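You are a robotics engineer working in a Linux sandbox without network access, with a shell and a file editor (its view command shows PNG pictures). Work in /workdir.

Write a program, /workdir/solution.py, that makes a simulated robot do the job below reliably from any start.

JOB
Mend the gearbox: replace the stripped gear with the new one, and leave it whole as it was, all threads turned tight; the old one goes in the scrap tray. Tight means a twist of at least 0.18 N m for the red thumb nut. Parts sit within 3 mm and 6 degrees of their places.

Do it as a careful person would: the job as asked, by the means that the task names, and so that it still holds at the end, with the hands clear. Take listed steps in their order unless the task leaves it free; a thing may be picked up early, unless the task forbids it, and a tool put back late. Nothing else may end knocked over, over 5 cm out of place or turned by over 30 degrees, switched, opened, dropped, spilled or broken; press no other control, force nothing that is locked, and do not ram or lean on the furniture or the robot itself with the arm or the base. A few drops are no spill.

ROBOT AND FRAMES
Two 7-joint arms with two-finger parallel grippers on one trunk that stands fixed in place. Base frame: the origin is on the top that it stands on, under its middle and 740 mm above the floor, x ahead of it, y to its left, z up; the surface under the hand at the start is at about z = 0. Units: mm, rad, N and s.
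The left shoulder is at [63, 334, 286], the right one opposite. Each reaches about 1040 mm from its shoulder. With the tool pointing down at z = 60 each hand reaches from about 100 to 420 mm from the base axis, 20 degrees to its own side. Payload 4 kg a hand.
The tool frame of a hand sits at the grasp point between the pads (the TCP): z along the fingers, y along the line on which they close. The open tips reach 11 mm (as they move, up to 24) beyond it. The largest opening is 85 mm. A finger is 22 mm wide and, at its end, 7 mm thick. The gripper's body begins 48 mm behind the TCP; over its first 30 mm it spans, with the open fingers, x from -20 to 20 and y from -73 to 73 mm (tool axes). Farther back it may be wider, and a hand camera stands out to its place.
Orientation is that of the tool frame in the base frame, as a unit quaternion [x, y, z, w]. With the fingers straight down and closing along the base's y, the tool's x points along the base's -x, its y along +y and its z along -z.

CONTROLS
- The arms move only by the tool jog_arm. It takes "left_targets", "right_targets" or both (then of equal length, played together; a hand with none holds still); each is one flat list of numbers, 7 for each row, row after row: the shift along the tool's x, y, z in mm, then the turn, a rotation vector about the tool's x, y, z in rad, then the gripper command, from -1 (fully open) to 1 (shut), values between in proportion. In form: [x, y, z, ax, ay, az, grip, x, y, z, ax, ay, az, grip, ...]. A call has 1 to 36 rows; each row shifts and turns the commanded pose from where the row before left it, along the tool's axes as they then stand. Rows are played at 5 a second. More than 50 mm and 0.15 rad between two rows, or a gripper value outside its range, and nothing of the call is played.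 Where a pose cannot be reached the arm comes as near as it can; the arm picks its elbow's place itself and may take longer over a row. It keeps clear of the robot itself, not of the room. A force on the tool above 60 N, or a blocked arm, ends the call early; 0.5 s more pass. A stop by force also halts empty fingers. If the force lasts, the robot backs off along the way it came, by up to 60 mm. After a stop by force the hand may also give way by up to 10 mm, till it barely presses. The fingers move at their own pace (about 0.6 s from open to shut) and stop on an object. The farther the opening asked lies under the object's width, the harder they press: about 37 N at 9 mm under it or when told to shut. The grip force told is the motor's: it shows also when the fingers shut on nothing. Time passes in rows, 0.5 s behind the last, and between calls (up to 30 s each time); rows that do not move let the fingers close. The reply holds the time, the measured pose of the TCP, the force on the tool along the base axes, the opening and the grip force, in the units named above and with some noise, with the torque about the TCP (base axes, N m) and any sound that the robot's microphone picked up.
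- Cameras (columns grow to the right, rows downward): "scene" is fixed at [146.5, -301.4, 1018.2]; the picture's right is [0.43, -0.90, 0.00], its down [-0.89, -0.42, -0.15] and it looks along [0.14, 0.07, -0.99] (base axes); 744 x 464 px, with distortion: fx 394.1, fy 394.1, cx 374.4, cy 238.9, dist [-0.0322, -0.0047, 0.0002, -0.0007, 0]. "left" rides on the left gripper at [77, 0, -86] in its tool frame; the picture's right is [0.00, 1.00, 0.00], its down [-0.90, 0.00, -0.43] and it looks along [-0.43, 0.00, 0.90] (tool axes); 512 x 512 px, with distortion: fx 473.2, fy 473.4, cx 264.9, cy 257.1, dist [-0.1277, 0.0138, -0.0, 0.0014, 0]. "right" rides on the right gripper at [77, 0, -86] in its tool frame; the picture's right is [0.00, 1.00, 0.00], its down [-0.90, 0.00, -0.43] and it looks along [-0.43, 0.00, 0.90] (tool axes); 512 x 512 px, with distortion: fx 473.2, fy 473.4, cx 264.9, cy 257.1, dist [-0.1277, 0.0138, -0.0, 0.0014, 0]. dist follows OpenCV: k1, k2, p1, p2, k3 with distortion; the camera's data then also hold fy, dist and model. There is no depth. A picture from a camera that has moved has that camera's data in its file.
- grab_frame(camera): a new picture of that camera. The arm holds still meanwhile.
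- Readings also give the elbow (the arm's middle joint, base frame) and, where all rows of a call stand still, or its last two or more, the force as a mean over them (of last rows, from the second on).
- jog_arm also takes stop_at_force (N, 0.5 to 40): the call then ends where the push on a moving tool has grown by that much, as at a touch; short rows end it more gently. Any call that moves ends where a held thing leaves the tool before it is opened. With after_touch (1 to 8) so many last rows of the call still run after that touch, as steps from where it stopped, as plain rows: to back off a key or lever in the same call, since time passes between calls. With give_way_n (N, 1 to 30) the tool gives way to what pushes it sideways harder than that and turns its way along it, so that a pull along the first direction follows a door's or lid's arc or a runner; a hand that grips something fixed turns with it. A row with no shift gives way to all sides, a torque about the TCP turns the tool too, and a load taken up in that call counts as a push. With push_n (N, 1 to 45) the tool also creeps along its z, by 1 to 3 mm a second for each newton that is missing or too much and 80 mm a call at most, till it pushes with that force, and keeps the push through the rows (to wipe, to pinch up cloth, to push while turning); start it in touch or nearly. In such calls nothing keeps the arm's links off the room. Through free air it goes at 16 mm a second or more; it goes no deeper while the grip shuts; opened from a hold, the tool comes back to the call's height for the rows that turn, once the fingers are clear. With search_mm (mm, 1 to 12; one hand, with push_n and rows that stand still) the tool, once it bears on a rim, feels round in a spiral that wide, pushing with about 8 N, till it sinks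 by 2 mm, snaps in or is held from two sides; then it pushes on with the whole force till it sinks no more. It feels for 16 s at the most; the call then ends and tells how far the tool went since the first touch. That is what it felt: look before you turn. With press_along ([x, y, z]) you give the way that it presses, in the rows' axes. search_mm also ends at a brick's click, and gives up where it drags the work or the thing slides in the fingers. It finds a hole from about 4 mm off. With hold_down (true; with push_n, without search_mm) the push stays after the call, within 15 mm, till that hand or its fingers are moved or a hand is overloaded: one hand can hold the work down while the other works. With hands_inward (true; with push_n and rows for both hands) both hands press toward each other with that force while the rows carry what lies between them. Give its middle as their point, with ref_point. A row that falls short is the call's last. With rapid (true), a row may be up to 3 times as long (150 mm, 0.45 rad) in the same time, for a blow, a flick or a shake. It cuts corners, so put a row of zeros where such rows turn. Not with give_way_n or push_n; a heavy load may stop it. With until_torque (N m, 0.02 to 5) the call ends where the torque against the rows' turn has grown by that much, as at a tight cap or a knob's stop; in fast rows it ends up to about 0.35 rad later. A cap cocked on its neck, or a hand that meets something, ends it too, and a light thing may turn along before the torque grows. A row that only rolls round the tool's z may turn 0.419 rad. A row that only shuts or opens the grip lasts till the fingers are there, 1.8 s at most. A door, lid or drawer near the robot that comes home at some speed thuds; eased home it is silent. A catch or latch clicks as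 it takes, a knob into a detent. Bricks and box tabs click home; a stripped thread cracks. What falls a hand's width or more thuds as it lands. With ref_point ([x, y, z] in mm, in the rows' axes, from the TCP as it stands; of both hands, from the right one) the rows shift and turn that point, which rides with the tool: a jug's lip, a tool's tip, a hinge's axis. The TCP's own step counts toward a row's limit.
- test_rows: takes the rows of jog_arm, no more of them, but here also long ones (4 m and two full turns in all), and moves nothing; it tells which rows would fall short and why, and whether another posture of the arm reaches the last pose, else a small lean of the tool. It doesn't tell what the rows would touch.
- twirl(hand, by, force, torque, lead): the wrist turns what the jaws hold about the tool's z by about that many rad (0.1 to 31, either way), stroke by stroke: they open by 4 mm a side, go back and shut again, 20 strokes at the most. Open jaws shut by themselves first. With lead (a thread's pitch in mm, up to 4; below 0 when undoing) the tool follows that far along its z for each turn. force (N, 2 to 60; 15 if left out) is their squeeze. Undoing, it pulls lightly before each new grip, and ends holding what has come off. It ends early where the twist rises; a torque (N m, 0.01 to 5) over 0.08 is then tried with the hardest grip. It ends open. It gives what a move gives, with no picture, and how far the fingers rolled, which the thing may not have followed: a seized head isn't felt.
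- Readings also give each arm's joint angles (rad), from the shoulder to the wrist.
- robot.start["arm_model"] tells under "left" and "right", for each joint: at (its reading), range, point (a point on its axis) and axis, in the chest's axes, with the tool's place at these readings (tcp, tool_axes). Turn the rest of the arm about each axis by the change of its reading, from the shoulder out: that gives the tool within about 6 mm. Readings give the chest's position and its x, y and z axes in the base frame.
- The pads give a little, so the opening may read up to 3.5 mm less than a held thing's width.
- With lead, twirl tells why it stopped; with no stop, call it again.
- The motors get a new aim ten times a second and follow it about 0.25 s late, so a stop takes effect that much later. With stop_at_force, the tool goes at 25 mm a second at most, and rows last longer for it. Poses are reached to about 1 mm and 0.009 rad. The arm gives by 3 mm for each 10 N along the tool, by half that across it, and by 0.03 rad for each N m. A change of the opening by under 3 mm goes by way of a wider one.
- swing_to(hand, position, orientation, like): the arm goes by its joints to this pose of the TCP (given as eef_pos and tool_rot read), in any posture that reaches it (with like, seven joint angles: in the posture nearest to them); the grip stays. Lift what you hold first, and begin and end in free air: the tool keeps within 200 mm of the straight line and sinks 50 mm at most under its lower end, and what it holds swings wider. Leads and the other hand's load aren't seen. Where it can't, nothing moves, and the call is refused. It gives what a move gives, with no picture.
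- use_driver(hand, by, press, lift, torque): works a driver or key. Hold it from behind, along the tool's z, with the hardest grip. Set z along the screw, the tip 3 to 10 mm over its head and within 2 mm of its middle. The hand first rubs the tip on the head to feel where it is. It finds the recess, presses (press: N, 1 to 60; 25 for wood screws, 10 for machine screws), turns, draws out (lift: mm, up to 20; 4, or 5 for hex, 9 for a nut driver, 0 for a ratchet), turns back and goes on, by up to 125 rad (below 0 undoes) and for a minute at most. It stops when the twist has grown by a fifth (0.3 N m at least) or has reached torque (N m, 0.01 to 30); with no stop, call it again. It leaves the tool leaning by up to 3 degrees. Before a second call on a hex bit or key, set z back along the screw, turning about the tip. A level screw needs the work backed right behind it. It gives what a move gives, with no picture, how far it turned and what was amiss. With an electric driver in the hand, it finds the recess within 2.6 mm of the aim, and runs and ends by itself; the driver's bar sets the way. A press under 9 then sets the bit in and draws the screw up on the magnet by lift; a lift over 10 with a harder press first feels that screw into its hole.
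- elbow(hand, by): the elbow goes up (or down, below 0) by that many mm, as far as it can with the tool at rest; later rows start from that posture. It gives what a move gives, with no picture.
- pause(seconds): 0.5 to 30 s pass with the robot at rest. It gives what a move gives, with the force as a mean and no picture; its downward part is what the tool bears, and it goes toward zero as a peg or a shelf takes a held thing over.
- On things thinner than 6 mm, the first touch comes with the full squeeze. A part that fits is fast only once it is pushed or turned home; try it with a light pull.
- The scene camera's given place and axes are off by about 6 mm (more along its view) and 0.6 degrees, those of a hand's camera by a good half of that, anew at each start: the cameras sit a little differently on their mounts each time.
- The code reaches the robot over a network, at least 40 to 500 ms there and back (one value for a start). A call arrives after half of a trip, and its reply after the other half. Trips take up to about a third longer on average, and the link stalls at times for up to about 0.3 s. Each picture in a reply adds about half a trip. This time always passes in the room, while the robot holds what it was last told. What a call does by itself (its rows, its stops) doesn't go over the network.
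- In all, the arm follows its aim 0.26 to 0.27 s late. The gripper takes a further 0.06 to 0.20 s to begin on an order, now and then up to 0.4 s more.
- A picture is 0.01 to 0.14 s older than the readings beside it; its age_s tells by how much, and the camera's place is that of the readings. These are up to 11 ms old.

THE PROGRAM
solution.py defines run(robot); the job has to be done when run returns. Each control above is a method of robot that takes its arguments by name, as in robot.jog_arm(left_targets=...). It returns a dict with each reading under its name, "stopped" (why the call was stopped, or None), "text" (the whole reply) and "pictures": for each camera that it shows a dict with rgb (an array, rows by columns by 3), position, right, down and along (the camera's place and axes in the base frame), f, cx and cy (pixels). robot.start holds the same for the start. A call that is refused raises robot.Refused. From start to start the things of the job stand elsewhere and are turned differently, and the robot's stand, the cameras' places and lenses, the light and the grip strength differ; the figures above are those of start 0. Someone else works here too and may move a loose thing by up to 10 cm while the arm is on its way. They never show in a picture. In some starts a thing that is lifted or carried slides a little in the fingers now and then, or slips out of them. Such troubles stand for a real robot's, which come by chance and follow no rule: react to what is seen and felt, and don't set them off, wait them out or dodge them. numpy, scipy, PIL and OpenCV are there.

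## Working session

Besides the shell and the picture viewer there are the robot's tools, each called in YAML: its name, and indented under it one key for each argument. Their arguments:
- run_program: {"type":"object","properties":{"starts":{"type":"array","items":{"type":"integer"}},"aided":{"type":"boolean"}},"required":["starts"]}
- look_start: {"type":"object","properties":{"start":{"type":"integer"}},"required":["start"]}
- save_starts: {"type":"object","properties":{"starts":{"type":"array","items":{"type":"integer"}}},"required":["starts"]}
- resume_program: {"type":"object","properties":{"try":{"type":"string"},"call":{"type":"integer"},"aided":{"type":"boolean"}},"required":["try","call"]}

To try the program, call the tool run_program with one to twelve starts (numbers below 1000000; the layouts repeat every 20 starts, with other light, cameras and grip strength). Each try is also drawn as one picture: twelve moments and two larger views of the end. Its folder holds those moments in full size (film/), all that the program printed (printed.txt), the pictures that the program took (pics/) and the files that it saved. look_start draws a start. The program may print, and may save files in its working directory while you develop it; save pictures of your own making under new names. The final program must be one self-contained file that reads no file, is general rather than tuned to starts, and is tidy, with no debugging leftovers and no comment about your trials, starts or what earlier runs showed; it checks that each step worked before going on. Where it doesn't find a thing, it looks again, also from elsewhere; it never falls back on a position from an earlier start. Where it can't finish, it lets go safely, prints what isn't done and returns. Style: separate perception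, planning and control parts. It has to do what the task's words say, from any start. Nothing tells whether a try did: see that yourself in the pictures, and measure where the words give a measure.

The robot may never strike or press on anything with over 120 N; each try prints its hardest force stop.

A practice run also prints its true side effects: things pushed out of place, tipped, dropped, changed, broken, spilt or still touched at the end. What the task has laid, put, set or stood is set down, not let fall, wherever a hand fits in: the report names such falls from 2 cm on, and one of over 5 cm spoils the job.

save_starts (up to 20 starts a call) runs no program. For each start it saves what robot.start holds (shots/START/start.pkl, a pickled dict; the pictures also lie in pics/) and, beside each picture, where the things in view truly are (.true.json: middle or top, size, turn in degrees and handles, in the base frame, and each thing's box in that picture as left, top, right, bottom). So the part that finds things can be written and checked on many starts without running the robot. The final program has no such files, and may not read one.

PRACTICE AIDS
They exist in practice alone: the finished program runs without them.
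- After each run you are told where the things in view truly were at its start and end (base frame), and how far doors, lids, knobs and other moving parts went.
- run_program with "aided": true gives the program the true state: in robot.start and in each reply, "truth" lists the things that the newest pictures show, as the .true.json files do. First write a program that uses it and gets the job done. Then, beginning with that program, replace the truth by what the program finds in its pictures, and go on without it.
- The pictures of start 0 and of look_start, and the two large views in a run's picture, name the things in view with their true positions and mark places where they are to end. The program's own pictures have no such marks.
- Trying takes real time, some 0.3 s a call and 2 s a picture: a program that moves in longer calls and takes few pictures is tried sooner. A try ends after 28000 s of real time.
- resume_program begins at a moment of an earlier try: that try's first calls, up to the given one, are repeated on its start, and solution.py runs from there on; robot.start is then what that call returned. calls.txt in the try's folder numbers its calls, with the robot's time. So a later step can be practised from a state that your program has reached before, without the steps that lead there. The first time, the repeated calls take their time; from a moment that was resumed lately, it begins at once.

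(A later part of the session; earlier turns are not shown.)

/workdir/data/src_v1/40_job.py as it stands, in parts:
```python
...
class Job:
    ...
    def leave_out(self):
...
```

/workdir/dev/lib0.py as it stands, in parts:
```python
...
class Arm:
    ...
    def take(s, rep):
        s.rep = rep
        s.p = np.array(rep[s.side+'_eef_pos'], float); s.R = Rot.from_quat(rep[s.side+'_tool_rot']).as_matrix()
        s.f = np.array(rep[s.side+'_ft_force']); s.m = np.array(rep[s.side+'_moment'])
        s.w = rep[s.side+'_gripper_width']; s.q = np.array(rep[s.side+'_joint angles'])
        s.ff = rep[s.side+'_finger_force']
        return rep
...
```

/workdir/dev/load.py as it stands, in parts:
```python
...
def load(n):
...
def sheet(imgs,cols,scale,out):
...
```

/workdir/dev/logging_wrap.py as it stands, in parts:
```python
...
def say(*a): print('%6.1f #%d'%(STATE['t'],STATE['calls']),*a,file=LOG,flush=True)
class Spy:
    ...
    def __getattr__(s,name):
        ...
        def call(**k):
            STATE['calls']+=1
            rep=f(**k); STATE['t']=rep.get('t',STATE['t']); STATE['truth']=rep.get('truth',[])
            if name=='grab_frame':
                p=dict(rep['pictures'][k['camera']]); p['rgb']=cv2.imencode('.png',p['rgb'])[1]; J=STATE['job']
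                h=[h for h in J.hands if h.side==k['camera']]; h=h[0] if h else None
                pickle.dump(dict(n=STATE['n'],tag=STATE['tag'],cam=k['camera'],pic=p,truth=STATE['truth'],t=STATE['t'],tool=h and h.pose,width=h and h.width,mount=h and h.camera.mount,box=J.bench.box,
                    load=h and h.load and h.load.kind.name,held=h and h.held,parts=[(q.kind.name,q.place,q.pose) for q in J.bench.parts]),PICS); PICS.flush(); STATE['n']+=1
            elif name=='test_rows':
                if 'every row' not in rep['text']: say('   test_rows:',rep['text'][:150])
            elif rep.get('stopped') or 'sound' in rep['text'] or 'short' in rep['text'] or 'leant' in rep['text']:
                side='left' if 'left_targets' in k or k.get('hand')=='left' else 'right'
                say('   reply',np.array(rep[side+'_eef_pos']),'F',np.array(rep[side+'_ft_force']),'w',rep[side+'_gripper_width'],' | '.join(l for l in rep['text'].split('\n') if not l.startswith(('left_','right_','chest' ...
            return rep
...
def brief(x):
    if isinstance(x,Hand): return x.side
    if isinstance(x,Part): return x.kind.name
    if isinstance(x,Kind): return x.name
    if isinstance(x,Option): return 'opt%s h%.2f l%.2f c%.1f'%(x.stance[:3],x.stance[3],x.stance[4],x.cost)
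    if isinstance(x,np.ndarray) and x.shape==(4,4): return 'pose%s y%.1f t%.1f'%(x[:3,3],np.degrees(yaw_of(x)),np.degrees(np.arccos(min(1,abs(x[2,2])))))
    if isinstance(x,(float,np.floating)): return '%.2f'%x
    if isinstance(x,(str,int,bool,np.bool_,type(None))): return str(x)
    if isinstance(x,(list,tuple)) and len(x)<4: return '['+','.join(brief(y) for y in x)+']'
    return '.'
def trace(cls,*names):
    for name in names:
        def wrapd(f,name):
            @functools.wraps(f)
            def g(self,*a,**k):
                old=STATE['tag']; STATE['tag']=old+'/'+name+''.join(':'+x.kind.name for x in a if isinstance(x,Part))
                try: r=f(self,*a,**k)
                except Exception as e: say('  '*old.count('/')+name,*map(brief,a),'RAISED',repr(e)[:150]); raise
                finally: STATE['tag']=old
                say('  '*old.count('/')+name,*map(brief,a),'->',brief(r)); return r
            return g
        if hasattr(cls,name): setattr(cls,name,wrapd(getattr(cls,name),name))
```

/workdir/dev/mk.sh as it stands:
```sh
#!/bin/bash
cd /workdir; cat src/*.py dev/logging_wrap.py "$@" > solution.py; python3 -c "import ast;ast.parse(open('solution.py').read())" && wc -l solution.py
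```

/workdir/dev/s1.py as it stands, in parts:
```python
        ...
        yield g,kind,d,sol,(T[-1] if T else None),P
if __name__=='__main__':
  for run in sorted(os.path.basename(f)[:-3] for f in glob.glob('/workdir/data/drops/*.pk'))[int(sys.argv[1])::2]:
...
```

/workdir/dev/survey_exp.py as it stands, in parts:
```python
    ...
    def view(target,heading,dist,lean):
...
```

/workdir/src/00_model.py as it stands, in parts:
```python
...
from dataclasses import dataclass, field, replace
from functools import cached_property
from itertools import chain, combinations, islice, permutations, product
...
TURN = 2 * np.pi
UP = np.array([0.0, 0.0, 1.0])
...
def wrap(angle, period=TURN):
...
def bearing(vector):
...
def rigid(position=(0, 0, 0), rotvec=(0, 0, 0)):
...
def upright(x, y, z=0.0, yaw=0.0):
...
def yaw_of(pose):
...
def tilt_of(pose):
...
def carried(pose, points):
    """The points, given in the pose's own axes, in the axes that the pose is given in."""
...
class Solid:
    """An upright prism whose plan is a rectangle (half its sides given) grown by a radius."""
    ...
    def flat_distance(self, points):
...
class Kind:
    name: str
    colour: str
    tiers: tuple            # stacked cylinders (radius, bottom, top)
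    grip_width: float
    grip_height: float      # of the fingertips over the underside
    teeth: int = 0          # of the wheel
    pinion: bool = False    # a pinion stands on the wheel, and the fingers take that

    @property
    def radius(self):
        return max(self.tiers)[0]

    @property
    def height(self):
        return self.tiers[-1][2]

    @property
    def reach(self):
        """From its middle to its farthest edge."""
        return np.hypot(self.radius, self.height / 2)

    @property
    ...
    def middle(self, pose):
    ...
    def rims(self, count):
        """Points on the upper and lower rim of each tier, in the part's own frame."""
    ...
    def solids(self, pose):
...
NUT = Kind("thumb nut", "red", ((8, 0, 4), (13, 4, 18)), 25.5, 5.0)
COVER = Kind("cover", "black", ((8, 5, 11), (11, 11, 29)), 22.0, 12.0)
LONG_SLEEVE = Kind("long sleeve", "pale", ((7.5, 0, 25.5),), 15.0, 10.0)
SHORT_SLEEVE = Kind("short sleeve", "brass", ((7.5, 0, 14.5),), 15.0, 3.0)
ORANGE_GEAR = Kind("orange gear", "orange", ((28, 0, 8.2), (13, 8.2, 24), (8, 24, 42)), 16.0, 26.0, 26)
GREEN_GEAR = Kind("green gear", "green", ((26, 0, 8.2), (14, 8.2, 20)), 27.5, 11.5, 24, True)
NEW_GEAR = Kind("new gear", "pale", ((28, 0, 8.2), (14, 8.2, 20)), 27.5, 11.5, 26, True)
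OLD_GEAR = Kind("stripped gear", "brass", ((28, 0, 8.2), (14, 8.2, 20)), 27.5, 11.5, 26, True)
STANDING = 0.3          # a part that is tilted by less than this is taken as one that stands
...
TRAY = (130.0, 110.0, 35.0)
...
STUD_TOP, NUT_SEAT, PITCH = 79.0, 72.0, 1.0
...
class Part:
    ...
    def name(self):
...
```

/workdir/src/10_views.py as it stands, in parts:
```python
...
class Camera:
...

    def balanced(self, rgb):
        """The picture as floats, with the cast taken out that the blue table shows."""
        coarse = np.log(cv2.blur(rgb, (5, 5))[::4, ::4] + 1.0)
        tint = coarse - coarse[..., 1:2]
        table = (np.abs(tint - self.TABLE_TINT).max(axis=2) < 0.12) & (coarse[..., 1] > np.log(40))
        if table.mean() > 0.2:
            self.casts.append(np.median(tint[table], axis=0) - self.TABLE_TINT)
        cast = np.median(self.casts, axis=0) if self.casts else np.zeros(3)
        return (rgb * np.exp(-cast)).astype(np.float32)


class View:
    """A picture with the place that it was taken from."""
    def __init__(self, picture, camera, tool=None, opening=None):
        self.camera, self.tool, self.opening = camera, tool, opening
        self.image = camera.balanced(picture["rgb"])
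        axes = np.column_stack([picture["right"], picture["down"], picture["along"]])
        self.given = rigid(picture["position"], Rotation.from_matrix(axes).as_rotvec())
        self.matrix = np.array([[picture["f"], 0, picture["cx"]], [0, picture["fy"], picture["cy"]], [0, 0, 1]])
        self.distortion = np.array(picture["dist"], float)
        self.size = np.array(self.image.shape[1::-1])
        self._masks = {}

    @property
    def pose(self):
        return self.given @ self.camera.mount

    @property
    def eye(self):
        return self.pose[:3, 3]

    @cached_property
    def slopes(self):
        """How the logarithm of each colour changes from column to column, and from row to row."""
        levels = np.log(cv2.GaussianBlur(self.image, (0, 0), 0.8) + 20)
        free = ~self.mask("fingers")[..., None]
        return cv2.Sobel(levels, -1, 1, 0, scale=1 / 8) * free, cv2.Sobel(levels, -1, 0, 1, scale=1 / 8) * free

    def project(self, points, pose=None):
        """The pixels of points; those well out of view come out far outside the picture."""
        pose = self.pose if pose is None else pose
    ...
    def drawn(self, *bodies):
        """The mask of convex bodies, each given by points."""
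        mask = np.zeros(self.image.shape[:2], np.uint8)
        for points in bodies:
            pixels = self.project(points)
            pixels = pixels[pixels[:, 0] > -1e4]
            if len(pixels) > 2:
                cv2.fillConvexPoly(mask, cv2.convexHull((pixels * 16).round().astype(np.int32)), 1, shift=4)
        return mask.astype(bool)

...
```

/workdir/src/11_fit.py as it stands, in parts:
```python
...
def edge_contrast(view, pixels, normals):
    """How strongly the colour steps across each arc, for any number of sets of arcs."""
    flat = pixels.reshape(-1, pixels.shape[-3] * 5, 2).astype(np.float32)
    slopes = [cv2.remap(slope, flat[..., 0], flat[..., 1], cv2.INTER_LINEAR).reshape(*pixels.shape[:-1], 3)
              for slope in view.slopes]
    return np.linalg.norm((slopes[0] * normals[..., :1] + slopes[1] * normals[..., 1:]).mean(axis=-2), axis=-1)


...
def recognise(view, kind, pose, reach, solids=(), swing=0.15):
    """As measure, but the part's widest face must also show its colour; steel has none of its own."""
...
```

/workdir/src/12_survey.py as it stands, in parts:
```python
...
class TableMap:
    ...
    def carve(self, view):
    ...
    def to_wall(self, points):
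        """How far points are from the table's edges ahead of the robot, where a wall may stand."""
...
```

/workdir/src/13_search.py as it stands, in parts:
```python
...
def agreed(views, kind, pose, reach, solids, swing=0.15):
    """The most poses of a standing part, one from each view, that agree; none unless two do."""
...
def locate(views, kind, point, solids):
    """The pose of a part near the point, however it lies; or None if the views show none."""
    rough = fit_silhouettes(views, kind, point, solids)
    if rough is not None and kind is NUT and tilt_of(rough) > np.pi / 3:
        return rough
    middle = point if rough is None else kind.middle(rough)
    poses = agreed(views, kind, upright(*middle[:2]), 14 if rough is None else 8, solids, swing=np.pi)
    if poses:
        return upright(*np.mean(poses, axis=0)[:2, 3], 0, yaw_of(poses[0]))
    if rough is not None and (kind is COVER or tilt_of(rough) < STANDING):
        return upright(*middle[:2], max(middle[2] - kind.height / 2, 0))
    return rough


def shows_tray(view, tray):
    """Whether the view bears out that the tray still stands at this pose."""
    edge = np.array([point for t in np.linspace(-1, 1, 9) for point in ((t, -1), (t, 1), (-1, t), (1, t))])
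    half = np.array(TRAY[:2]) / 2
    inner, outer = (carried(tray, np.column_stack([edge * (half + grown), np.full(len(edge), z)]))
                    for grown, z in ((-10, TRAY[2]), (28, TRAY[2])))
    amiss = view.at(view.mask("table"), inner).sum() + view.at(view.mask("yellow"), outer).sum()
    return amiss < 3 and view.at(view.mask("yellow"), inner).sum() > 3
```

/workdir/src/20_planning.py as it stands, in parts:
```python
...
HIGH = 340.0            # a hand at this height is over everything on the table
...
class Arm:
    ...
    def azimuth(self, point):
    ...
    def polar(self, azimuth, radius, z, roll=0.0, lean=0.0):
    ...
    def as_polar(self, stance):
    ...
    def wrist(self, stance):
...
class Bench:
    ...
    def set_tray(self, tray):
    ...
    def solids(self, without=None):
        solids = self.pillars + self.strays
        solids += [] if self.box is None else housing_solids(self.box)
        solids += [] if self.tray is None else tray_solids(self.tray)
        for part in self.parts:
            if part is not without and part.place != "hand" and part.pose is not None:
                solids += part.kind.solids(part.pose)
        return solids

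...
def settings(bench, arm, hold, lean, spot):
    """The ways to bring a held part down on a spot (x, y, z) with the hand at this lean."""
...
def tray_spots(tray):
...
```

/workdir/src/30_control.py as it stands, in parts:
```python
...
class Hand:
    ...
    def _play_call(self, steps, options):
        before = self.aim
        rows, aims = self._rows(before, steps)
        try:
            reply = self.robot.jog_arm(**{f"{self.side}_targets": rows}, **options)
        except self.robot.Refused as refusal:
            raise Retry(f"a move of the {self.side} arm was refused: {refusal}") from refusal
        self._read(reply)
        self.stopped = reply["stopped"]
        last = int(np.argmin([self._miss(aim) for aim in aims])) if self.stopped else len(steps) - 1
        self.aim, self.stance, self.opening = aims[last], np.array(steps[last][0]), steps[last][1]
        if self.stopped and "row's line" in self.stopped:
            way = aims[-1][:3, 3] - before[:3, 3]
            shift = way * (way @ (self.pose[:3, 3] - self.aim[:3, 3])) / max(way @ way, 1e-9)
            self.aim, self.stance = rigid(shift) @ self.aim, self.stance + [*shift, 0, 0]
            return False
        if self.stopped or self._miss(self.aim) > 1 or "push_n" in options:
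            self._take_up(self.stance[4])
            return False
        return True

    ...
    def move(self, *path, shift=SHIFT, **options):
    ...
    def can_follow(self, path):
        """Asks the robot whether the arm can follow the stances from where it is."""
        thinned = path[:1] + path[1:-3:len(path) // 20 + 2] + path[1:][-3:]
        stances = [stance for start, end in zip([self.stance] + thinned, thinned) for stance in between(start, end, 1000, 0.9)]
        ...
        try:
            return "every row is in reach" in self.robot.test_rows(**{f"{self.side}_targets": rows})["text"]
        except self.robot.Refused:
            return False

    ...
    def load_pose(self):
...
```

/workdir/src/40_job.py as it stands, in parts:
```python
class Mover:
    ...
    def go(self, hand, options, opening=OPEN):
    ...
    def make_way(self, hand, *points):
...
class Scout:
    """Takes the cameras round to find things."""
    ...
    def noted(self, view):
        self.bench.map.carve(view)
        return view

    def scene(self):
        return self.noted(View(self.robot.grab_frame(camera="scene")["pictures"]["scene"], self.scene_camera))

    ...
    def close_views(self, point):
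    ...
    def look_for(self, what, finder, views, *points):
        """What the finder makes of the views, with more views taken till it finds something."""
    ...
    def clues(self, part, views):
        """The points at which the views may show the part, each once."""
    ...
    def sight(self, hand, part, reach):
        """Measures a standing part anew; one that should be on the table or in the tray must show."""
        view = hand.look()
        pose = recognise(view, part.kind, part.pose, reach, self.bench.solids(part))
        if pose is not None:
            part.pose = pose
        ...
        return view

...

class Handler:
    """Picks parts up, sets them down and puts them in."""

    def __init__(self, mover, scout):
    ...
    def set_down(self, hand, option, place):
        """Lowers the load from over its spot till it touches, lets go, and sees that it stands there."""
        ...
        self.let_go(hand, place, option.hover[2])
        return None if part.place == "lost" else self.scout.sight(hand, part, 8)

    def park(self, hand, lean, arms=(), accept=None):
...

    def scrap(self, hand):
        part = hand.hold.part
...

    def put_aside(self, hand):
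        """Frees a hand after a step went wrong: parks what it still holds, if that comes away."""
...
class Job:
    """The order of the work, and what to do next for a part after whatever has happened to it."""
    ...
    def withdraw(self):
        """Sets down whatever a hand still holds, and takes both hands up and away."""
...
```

```bash
cd /workdir; python3 - <<'EOF'
p='src/40_job.py'; s=open(p).read()
i=s.index('    def scrap(self, hand):'); j=s.index('    def put_aside(')
s=s[:i]+'''    def go_to_tray(self, hand):
        self.mover.make_way(hand, self.bench.tray[:3, 3])
        return self.mover.go(hand, (option for spot in tray_spots(self.bench.tray) for option in
                                    settings(self.bench, hand.arm, hand.hold, hand.hold.lean, spot)[:4]))

    def scrap(self, hand):
        """Lays the load in the tray; before and after, it sees that the tray is still there."""
        part, option = hand.hold.part, self.go_to_tray(hand)
        if not shows_tray(hand.look(), self.bench.tray):
            self.scout.find_tray_again()
            option = self.go_to_tray(hand)
        self.set_down(hand, option, "tray")
        if not shows_tray(hand.look(), self.bench.tray):
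            self.scout.find_tray_again()
            if Solid(self.bench.tray, 0, half=(TRAY[0] / 2, TRAY[1] / 2)).flat_distance(part.pose[:3, 3]) > -25:
                part.place = "lost"

'''+s[j:]
s=s.replace('''        return None if part.place == "lost" else self.scout.sight(hand, part, 8)
''','''        if part.place != "lost":
            self.scout.sight(hand, part, 8)
''')
i=s.index('        return view\n\n    def check_tray'); j=s.index('\n\nclass Handler')
s=s[:i]+'''
    def find_tray_again(self):
        self.bench.set_tray(self.look_for("scrap tray", find_tray, [], self.bench.tray[:3, 3]))
'''+s[j:]
s=s.replace('''        view = hand.look()
        pose = recognise(view, part.kind, part.pose, reach, self.bench.solids(part))''','''        pose = recognise(hand.look(), part.kind, part.pose, reach, self.bench.solids(part))''')
open(p,'w').write(s)

p='src/20_planning.py'; s=open(p).read()
s=s.replace('''            if part is not without and part.place != "hand" and part.pose is not None:
                solids += part.kind.solids(part.pose)
''','''            if part is not without and part.place == "lost" and part.pose is not None:
                solids += [Solid(self.box, STUD_TOP + part.kind.height, half=(105, 50))]     # it may be perched there
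            elif part is not without and part.place not in ("hand", "lost"):
                solids += part.kind.solids(part.pose)
''')
open(p,'w').write(s)

p='src/13_search.py'; s=open(p).read()
i=s.index('    middle = point if rough is None'); j=s.index('def shows_tray')
s=s[:i]+'''    x, y, z = (point if rough is None else kind.middle(rough)) - kind.height / 2 * UP
    for height in (0, z) if z > 4 else (0,):
        poses = agreed(views, kind, upright(x, y, height), 14 if rough is None else 8, solids, swing=np.pi)
        if poses:
            return upright(*np.mean(poses, axis=0)[:2, 3], height, yaw_of(poses[0]))
    if rough is not None and (kind is COVER or tilt_of(rough) < STANDING):
        return upright(x, y, max(z, 0.5))
    return rough


'''+s[j:]
open(p,'w').write(s)

p='src/10_views.py'; s=open(p).read()
s=s.replace('''    def balanced(self, rgb):
        """The picture as floats, with the cast taken out that the blue table shows."""''','''    def gains(self, rgb):
        """The factors that take out of a picture the cast that the blue table shows."""''')
s=s.replace("return (rgb * np.exp(-cast)).astype(np.float32)","return np.exp(-cast).astype(np.float32)")
s=s.replace('self.image = camera.balanced(picture["rgb"])','self.rgb, self.gains = picture["rgb"], camera.gains(picture["rgb"])')
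s=s.replace('np.array(self.image.shape[1::-1])','np.array(self.rgb.shape[1::-1])').replace('np.zeros(self.image.shape[:2], np.uint8)','np.zeros(self.rgb.shape[:2], np.uint8)')
s=s.replace('''    @property
    def pose(self):''','''    @property
    def image(self):
        return self.rgb * self.gains

    @property
    def pose(self):''')
s=s.replace('''    @cached_property
    def slopes(self):''','''    @lru_cache(maxsize=8)
    def slopes(self):''')
open(p,'w').write(s)
p='src/11_fit.py'; s=open(p).read(); s=s.replace('in view.slopes]','in view.slopes()]'); open(p,'w').write(s)
p='src/00_model.py'; s=open(p).read(); s=s.replace('import cached_property','import lru_cache'); open(p,'w').write(s)

p='dev/logging_wrap.py'; s=open(p).read()
s=s.replace("load=h and h.load and h.load.kind.name,held=h and h.held,","load=h and h.hold and h.hold.part.name,held=h and h.hold and h.hold.pose,tray=J.bench.tray,")
s=s.replace("tool=h and h.pose,width=h and h.width","tool=h and rigid(rep[h.side+'_eef_pos'],Rotation.from_quat(rep[h.side+'_tool_rot']).as_rotvec()),width=h and rep[h.side+'_gripper_width']")
s=s.replace('''            def g(self,*a,**k):''','''            def g(*a,**k):''').replace("r=f(self,*a,**k)","r=f(*a,**k)").replace("*map(brief,a)","*[b for b in map(brief,a) if b!='.']")
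s=s.replace("        if hasattr(cls,name): setattr(cls,name,wrapd(getattr(cls,name),name))","""        if cls is None: globals()[name]=wrapd(globals()[name],name)
        else:
            g=wrapd(getattr(cls,name),name); setattr(cls,name,staticmethod(g) if isinstance(cls.__dict__[name],staticmethod) else g)""")
s=s.replace("if isinstance(x,Part): return x.kind.name","if isinstance(x,Part): return x.kind.name+'<%s %s>'%(x.place,'' if x.pose is None else brief(x.pose))\n    if isinstance(x,np.ndarray) and x.shape in ((3,),(5,)): return str(x)")
s=s.replace("np.arccos(min(1,abs(x[2,2])))","tilt_of(x)")
open(p,'w').write(s)
EOF
cat > dev/watch.py <<'EOF'

NAMES={NUT:'red thumb nut',COVER:'clear gearbox cover',LONG_SLEEVE:'long sleeve',SHORT_SLEEVE:'short sleeve',ORANGE_GEAR:'orange output gear',GREEN_GEAR:'green gear',NEW_GEAR:'new gear',OLD_GEAR:'stripped gear'}
def tr(kind,near):
    c=[t for t in STATE['truth'] if t['name']==NAMES[kind] and 'centre' in t]
    if not c: return ''
    t=min(c,key=lambda t:np.linalg.norm(np.array(t['centre'])-near)); return 'TRUE %s y%s t%s'%(t['centre'],t['yaw'],t['tilt'])
_sight=Scout.sight
def sight(self,hand,part,reach):
    before=part.pose
    try: _sight(self,hand,part,reach)
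    finally: say('      seen' if part.pose is not before else '      UNSEEN',part.name,part.place,'d',(part.pose-before)[:2,3],brief(part.pose),tr(part.kind,part.pose[:3,3]))
Scout.sight=sight
_see=Handler.see_hold
def see_hold(hand):
    r=_see(hand); ch=None if r is None else np.linalg.inv(hand.hold.pose)@r
    say('      hold',hand.hold.part.name,'w',hand.width,'UNSEEN' if r is None else 'd %s dyaw %.2f'%((r-hand.hold.pose)[:2,3],np.degrees(yaw_of(ch))),brief(hand.load_pose),tr(hand.hold.part.kind,hand.load_pose[:3,3])); return r
Handler.see_hold=staticmethod(see_hold)
trace(Scout,'survey','measure_gearbox','find_new_gear','find','find_tray_again','close_views')
trace(Handler,'pick_up','park','scrap','put_aside','turn_over','insert')
trace(Threader,'unscrew','screw_on','tighten','start_thread','approach')
trace(Hand,'press')
trace(Job,'bring')
trace(None,'locate','find_on_axis','fit_silhouettes','shows_tray')
_run,_init=run,Job.__init__
def init(self,robot): _init(self,robot); STATE['job']=self
Job.__init__=init
_mend=Job.mend
def mend(self):
    try: _mend(self)
    except Exception: say(traceback.format_exc()); raise
Job.mend=mend
def run(robot):
    _run(Spy(robot)); J=STATE['job']
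    say('main',J.hands[0].side,'calibrated',[h.camera.calibrated for h in J.hands],'real',time.time()-STATE['real'])
EOF
cat > dev/fake.py <<'EOF'
import S; from S import *; from load import load,ALL,sheet
import sys,time,pickle,traceback,os
class Fake:
    class Refused(Exception): pass
    def __init__(s,start):
        s.start=start; s.t=0; s.pose={k:rigid(start[k+'_eef_pos'],Rotation.from_quat(start[k+'_tool_rot']).as_rotvec()) for k in ('left','right')}
        s.w={'left':85.,'right':85.}; s.job=None; s.trail=[]; s.turn=0; s.last=None; s.mz=0; s.calls=0; s.on={}
    def rep(s,stopped=None,fz=0):
        r=dict(stopped=stopped,text='',t=s.t); s.calls+=1
        for h in s.job.hands:
            k=h.side; P=s.pose[k]; st=np.array([*P[:3,3],bearing(P[:2,1])+TURN/4,np.arctan2(P[2,0],-P[2,2])]); wr=h.arm.wrist(st); al=wr-h.arm.shoulder
            up=np.cross(al,np.cross(UP,al)); roll=wrap(st[3]-h.arm.azimuth(st))
            r.update({k+'_eef_pos':P[:3,3].copy(),k+'_tool_rot':Rotation.from_matrix(P[:3,:3]).as_quat(),k+'_moment':[0,0,s.mz],k+'_gripper_width':s.w[k],k+'_joint angles':[0]*6+[roll*h.arm.roll_sign],k+'_elbow':h.arm.shoulder+al/2+200*up/np.linalg.norm(up)})
        return r
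    def pause(s,seconds): s.t+=.8; return s.rep()
    def jog_arm(s,left_targets=None,right_targets=None,stop_at_force=None,until_torque=None,**k):
        side='left' if left_targets else 'right'; rows=np.reshape(left_targets or right_targets,(-1,7)); h=[h for h in s.job.hands if h.side==side][0]
        assert len(rows)<=36; s.t+=.8; load=h.hold and h.hold.part
        for r in rows:
            if np.linalg.norm(r[:3])>50 or (np.linalg.norm(r[3:6])>.15 and (np.abs(r[[0,1,3,4]]).max()>0 or abs(r[5])>.419)): print('REFUSED',r); raise s.Refused(str(r))
        for r in rows:
            P0=s.pose[side]; P=P0@rigid(r[:3],r[3:6]); s.t+=max(.2,np.linalg.norm(r[:3])/25 if stop_at_force else 0)
            w=(1-r[6])/2*85; near=min((p for p in s.job.bench.parts if p.pose is not None),key=lambda p:np.linalg.norm(carried(p.pose,(0,0,p.kind.grip_height))-carried(P,(0,0,24))),default=Part(NUT,None))
            s.w[side]=max(w,h.hold.width if h.hold else near.kind.grip_width if near.pose is None or tilt_of(near.pose)<STANDING else 2*near.kind.radius)
            if load:
                L=P@h.hold.pose; onseat=np.linalg.norm(L[:2,3]-load.seat[:2,3])<2; T=s.job.bench.tray; low=carried(L,load.kind.rims(12))[:,2].min()
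                if stop_at_force and P[2,3]<P0[2,3]:
                    floor=(79 if load.kind is NUT else load.seat[2,3]) if onseat else 4 if np.linalg.norm(L[:2,3]-T[:2,3])<40 else 0
                    if low<floor:
                        P[2,3]+=floor-low; s.pose[side]=P
                        if onseat: s.on[load]=35
                        return s.rep("row's line")
                if load.kind is NUT and r[6]==1 and onseat and low<81:
                    s.on[load]=s.on.get(load,0)-r[5]; s.mz=np.clip(-s.on[load]*.7,0,.33); s.on[load]=max(s.on[load],-.5)
                    if until_torque and s.mz>.12: s.pose[side]=P; return s.rep('torque')
                    if stop_at_force and P[2,3]>P0[2,3] and s.on[load]<34.6: return s.rep("row's line")
            s.pose[side]=P; s.trail.append(P[:3,3].copy())
        return s.rep()
    def test_rows(s,left_targets=None,right_targets=None):
        assert len(left_targets or right_targets)<=36*7,len(left_targets or right_targets)/7
        s.calls+=1; return dict(text='every row is in reach')
    def elbow(s,**k): return s.rep()
def make(n):
    d=load(n); F=Fake(d['start']); J=F.job=Job(F); B=J.bench; H={h.side:h for h in J.hands}; C=J.scout
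    cams={'scene':C.scene_camera,**{k:h.camera for k,h in H.items()}}
    vs=[View(p['pic'],cams[p['cam']],p['tool'],p['width']) for p in d['pics']]; vs[12:12]=[View(d['start']['pictures']['scene'],cams['scene'])]
    sc=iter(vs[12:14]); C.scene=lambda:C.noted(next(sc))
    def pano(h):
        r=vs[:6] if h.side=='left' else vs[6:12]
        for v in r: B.map.carve(v)
        az,rad=h.arm.as_polar(h.stance)[:2]; h.move(h.arm.polar(az,np.clip(rad,330,420),HIGH)); return r
    C.panorama=pano; cnt={'left':0,'right':0}
    for h in J.hands:
        def look(h=h):
            cnt[h.side]+=1; own=[v for v in vs[14:] if v.camera is h.camera] or [v for v in vs if v.camera is h.camera]; return own[cnt[h.side]%len(own)]
        h.look=look
    g=d['truth']['new gear']
    def fng(views):
        gear=B.part(NEW_GEAR); c=list(C.clues(gear,views)); print('  views',cnt,'cal',[h.camera.calibrated for h in J.hands],'clues',[int(np.linalg.norm(p[:2]-g['centre'][:2])) for p in c],end=' ')
        gear.pose,gear.place=upright(*g['centre'][:2],0,np.radians(g['yaw'])),'table'; print('close',len(C.close_views(gear.pose[:3,3]))); B.map.leave_out(Solid(gear.pose,0,28),20)
    C.find_new_gear=fng; C.sight=lambda *a:None; J.handler.see_hold=lambda h:h.hold.pose; S.shows_tray=lambda *a:True
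    return F,J,d
def dry(n):
    F,J,d=make(n); B=J.bench; A=J.handler
    marks=[]; lg=A.let_go; co=A.close_on; log=[]
    def let_go(h,place,z): p=h.hold.part; log.append('>%s%.1f/%.2f'%(place[:2],h.arm.as_polar(h.stance)[3],h.stance[4])); lg(h,place,z); marks.append(p.kind.solids(p.pose))
    def close_on(h,p,o,*a): co(h,p,o,*a); log.append('|%s %s%.1f'%(p.kind.name[:3],h.side[0],h.arm.as_polar(o.stance)[3]))
    A.let_go,A.close_on=let_go,close_on; t0=time.time()
    try: J.mend(); J.withdraw()
    except Exception: print(traceback.format_exc()[-600:])
    print(n,J.hands[0].side,'sim %.0f calls %d cpu %.0f'%(F.t,F.calls,time.time()-t0),' '.join(log).replace('/0.00',''),flush=True)
    k=5; im=cv2.resize(cv2.applyColorMap((B.map.height/288*255).astype(np.uint8),cv2.COLORMAP_BONE),None,fx=k,fy=k,interpolation=0)
    X=np.moveaxis(np.indices(im.shape[:2]),0,-1)/k*8+B.map.CORNER-4
    for sol in B.solids()+sum(marks,[]): im[np.abs(sol.flat_distance(X))<1.5]=(255,200,0)
    im[np.abs(B.map.to_wall(X))<2]=(255,0,0)
    tr=((np.array(F.trail)[:,1::-1]-B.map.CORNER[::-1]+4)/8*k).astype(np.int32)
    for a,b in zip(tr,tr[1:]):
        if np.linalg.norm(a-b)<40: cv2.line(im,tuple(a.tolist()),tuple(b.tolist()),(0,200,0),1)
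    return im[::-1,::-1][50:,100:-100]
if __name__=='__main__':
    ims=[dry(int(n)) for n in sys.argv[2:]]; sheet(ims,2,0.7,sys.argv[1])
EOF
cd dev; (python3 fake.py a.png 0 8 13 9 > f1.txt 2>&1 & python3 fake.py b.png 1 4 5 7 > f2.txt 2>&1; wait); cat f1.txt f2.txt | sed 's/np.True_/T/g; s/np.False_/F/g'
```

```text
  views {'left': 17, 'right': 5} cal [T, False] clues [11, 107, 139, 185, 125, 269, 159, 213, 180, 162, 82] close 4
0 left sim 992 calls 516 cpu 35 |thu l0.0 >ta0.5 |thu l-0.0 >ta-0.5 |thu l0.0 >ta-0.5 |cov l-1.2 >ta-0.0 |lon l0.4 >ta0.0 |sho l0.0 >ta1.0 |ora l-0.0 >ta1.0 |gre l0.1 >ta1.0 |str l0.2 >tr0.0/0.24 |new l1.9 >se0.3/-0.24 |gre l1.0 >se0.3 |ora l-0.2 >se-0.1 |lon l0.0 >se0.4 |sho l1.0 >se0.0 |cov l-0.0 >se-1.2 |thu l0.3 >se0.2 |thu l-0.5 >se0.2 |thu l-0.5 >se0.2
  views {'left': 15, 'right': 5} cal [T, T] clues [239, 318, 5, 444, 383, 425, 356, 446, 401, 308, 391, 270, 405] close 5
8 left sim 1224 calls 577 cpu 20 |thu l0.0 >ta0.5 |thu l0.0 >ta-0.5 |thu l0.0 >ta0.0/0.24 |cov l1.3 >ta1.5 |lon l-0.3 >ta0.0 |sho l0.2 >ta-1.5 |ora l0.2 >ta0.0 |gre l0.0 >ta-0.5 |str l0.0 >ta-1.5 |str r2.5 >tr0.0 |new l-0.2 >se-0.1 |gre l-0.5 >se-0.2 |ora l0.0 >se0.0 |lon l-0.0 >se-0.3 |sho l-1.5 >se0.2 |cov l1.5 >se1.3 |thu l0.3 >se0.2 |thu l-0.4 >se0.2 |thu l0.2 >se0.3/0.24
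  views {'left': 5, 'right': 17} cal [T, False] clues [117, 149, 20, 252, 320, 263, 323, 147, 100, 115, 727, 431, 246, 300, 207, 262, 182, 2] close 6
13 right sim 1074 calls 541 cpu 32 |thu r-0.7 >ta0.0 |thu r0.0 >ta0.0 |thu r-0.0 >ta0.0 |cov r-1.3 >ta-1.0 |lon r0.3 >ta0.0 |sho r-0.1 >ta-0.5 |ora r-0.0 >ta0.0 |gre r0.1 >ta0.0 |str r0.0 >tr0.0 |new r0.8 >se0.3/0.35 |gre r-0.0 >se0.2 |ora r-0.0 >se-0.1 |lon r-0.0 >se0.3 |sho r-0.5 >se-0.1 |cov r-1.0 >se-1.3 |thu r-0.3 >se-0.4 |thu r-0.1 >se0.2 |thu r-0.0 >se0.2
  views {'left': 5, 'right': 17} cal [T, False] clues [3, 276, 701, 202, 169, 657, 857, 260, 209, 662, 297, 208, 179, 197, 232] close 5
9 right sim 1015 calls 518 cpu 35 |thu r0.0 >ta0.0 |thu r0.0 >ta0.5 |thu r0.0 >ta-0.0 |cov r-1.2 >ta0.0 |lon r0.4 >ta0.0 |sho r-0.0 >ta-1.5 |ora r0.0 >ta-0.0 |gre r0.1 >ta-0.0 |str r0.1 >tr0.0/-0.12 |new r0.2 >se0.1 |gre r-0.0 >se0.4 |ora r0.0 >se-0.1 |lon r-0.0 >se0.4 |sho r-0.3 >se-0.0 |cov r-0.0 >se-1.2 |thu r0.3 >se0.2 |thu r0.5 >se0.2 |thu r0.1 >se0.2
  views {'left': 17, 'right': 5} cal [T, False] clues [186, 341, 8, 379, 394, 310, 414, 285, 417, 431, 447, 441, 614, 451, 355, 379, 433, 298, 477] close 5
1 left sim 1045 calls 535 cpu 26 |thu l0.0 >ta0.5 |thu l0.0 >ta-0.0 |thu l0.3 >ta0.0 |cov l1.3 >ta2.5 |lon l-0.3 >ta-0.5 |sho l0.1 >ta0.5 |ora l0.2 >ta0.5 |gre l0.0 >ta1.0 |str l-0.0 >ta-1.0 |str r-2.2 >tr0.0 |new l0.2 >se-0.1 |gre l1.0 >se-0.2 |ora l0.5 >se0.0 |lon l0.3 >se-0.3 |sho l0.1 >se0.1 |cov l-0.6 >se-1.8 |thu l0.3 >se0.2 |thu l0.0 >se0.2 |thu l-0.1 >se0.7
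  views {'left': 14, 'right': 5} cal [T, T] clues [190, 9, 334, 368, 373, 365, 636, 414, 388, 377, 331, 397, 217, 265] close 5
4 left sim 1221 calls 572 cpu 20 |thu l-0.0 >ta0.5 |thu l0.0 >ta-0.0 |thu l0.0 >ta-0.0/0.24 |cov l1.3 >ta-1.5 |lon l-0.3 >ta-0.5 |sho l0.2 >ta-0.5 |ora l0.2 >ta-0.0 |gre l0.0 >ta0.5 |str l0.0 >ta-0.0 |str r-0.2 >tr0.0 |new l-0.3 >se-0.1 |gre l0.5 >se-0.2 |ora l0.0 >se0.0 |lon l-0.5 >se-0.3 |sho l-0.1 >se0.2 |cov l-1.5 >se1.3 |thu l0.3 >se0.2 |thu l0.1 >se0.2 |thu l0.2 >se0.3/0.24
  views {'left': 16, 'right': 5} cal [T, False] clues [217, 11, 168, 579, 404, 203, 188, 337, 348, 327, 526, 391, 138, 168] close 5
5 left sim 1056 calls 539 cpu 22 |thu l0.0 >ta0.5 |thu l0.0 >ta-0.0 |thu l0.3 >ta-0.0 |cov l1.3 >ta-2.0 |lon l-0.3 >ta-0.0 |sho l0.1 >ta0.5 |ora l0.1 >ta-0.0 |gre l0.0 >ta-0.0 |str l-0.0 >ta-0.0 |str r-0.2 >tr-0.0 |new l-0.3 >se-0.1 |gre l0.0 >se-0.2 |ora l0.4 >se-0.1 |lon l0.0 >se-0.3 |sho l0.5 >se0.1 |cov l1.1 >se-1.8 |thu l0.3 >se0.2 |thu l0.0 >se0.2 |thu l-0.1 >se0.7
  views {'left': 5, 'right': 17} cal [T, False] clues [11, 71, 151, 557, 477, 174, 507, 203, 190, 147, 501, 212, 153, 145, 206, 184, 180] close 5
7 right sim 1017 calls 518 cpu 35 |thu r0.0 >ta0.0 |thu r-0.0 >ta-0.5 |thu r0.0 >ta0.0 |cov r-1.2 >ta-1.0 |lon r0.4 >ta0.5 |sho r0.0 >ta0.5 |ora r0.0 >ta-0.5 |gre r0.1 >ta0.0 |str r0.1 >tr0.0/-0.12 |new r-0.8 >se0.1 |gre r0.0 >se0.4 |ora r-0.5 >se-0.1 |lon r0.5 >se0.4 |sho r0.5 >se0.0 |cov r-1.0 >se-1.2 |thu r0.3 >se0.2 |thu r-0.5 >se0.2 |thu r0.1 >se0.2
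```

```bash
cd /workdir; ls -la . src dev; wc -l src/*.py; cat dev/mk.sh
```

```text
.:
total 116
drwxr-xr-x  9 agent agent  4096 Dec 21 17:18 .
drwxr-xr-x 22 root  root   4096 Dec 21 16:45 ..
drwxr-xr-x 11 agent agent  4096 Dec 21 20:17 data
drwxr-xr-x  2 agent agent  4096 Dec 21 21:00 dev
drwxr-xr-x  2 agent agent  4096 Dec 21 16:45 pics
drwxr-xr-x 69 agent agent  4096 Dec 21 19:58 runs
drwxr-xr-x 22 agent agent  4096 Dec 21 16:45 shots
-rw-r--r--  1 agent agent 79523 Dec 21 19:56 solution.py
drwxr-xr-x  2 agent agent  4096 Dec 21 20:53 src
drwxr-xr-x  3 agent agent  4096 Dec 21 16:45 start0

dev:
total 6508
drwxr-xr-x 2 agent agent    4096 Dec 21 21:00 .
drwxr-xr-x 9 agent agent    4096 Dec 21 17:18 ..
-rw-r--r-- 1 agent agent     164 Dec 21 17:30 S.py
-rw-r--r-- 1 agent agent  227449 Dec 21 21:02 a.png
-rw-r--r-- 1 agent agent 2985172 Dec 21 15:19 all0.png
-rw-r--r-- 1 agent agent 3055381 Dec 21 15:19 all1.png
-rw-r--r-- 1 agent agent  211953 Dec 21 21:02 b.png
-rw-r--r-- 1 agent agent     127 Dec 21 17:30 build.py
-rw-r--r-- 1 agent agent    4010 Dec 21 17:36 cal.pkl
-rw-r--r-- 1 agent agent     992 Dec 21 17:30 colours.py
-rw-r--r-- 1 agent agent    1082 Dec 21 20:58 db.py
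-rw-r--r-- 1 agent agent    3340 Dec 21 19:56 drop_exp.py
-rw-r--r-- 1 agent agent    2232 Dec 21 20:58 e1.py
-rw-r--r-- 1 agent agent     900 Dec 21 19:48 e1d.py
-rw-r--r-- 1 agent agent     904 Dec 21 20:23 e1s.py
-rw-r--r-- 1 agent agent     392 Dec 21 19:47 e2.py
-rw-r--r-- 1 agent agent    2168 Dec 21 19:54 e3.py
-rw-r--r-- 1 agent agent    2438 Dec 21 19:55 e4.py
-rw-r--r-- 1 agent agent    2023 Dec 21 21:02 f1.txt
-rw-r--r-- 1 agent agent    2078 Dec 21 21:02 f2.txt
-rw-r--r-- 1 agent agent    6161 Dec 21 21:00 fake.py
-rw-r--r-- 1 agent agent    3658 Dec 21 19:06 ins_exp.py
-rwxr-xr-x 1 agent agent     191 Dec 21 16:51 keep.sh
-rw-r--r-- 1 agent agent    2506 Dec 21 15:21 lib0.py
-rw-r--r-- 1 agent agent    3600 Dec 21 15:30 lib1.py
-rw-r--r-- 1 agent agent    1405 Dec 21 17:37 load.py
-rw-r--r-- 1 agent agent    3667 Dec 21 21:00 logging_wrap.py
-rwxr-xr-x 1 agent agent     161 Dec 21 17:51 mk.sh
-rw-r--r-- 1 agent agent    4180 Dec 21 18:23 oracle.py
-rw-r--r-- 1 agent agent    1240 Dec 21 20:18 pk.py
-rw-r--r-- 1 agent agent     500 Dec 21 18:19 room_exp.py
-rw-r--r-- 1 agent agent    1887 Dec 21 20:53 s1.py
-rw-r--r-- 1 agent agent     502 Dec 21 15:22 sheet.py
-rw-r--r-- 1 agent agent     901 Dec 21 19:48 show.py
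-rw-r--r-- 1 agent agent    3275 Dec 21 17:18 survey_exp.py
-rw-r--r-- 1 agent agent     633 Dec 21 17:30 t1.py
-rw-r--r-- 1 agent agent    1193 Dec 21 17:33 t2.py
-rw-r--r-- 1 agent agent     899 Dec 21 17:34 t3.py
-rw-r--r-- 1 agent agent     632 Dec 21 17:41 t4.py
-rw-r--r-- 1 agent agent     701 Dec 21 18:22 t5.py
-rw-r--r-- 1 agent agent     209 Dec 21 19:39 v1.py
-rw-r--r-- 1 agent agent     300 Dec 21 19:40 v2.py
-rw-r--r-- 1 agent agent     439 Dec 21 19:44 v3.py
-rw-r--r-- 1 agent agent    1172 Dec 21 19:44 v4.py
-rw-r--r-- 1 agent agent     497 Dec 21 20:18 v5.py
-rw-r--r-- 1 agent agent    1897 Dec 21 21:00 watch.py

src:
total 120
drwxr-xr-x 2 agent agent  4096 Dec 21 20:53 .
drwxr-xr-x 9 agent agent  4096 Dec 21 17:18 ..
-rw-r--r-- 1 agent agent 11553 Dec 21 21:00 00_model.py
-rw-r--r-- 1 agent agent  7293 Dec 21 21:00 10_views.py
-rw-r--r-- 1 agent agent  9524 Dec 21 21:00 11_fit.py
-rw-r--r-- 1 agent agent  6911 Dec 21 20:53 12_survey.py
-rw-r--r-- 1 agent agent  5256 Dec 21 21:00 13_search.py
-rw-r--r-- 1 agent agent 22005 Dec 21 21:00 20_planning.py
-rw-r--r-- 1 agent agent  8513 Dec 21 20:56 30_control.py
-rw-r--r-- 1 agent agent 27518 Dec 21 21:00 40_job.py
  281 src/00_model.py
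  145 src/10_views.py
  174 src/11_fit.py
  135 src/12_survey.py
   94 src/13_search.py
  412 src/20_planning.py
  176 src/30_control.py
  570 src/40_job.py
 1987 total
#!/bin/bash
cd /workdir; cat src/*.py dev/logging_wrap.py "$@" > solution.py; python3 -c "import ast;ast.parse(open('solution.py').read())" && wc -l solution.py
```

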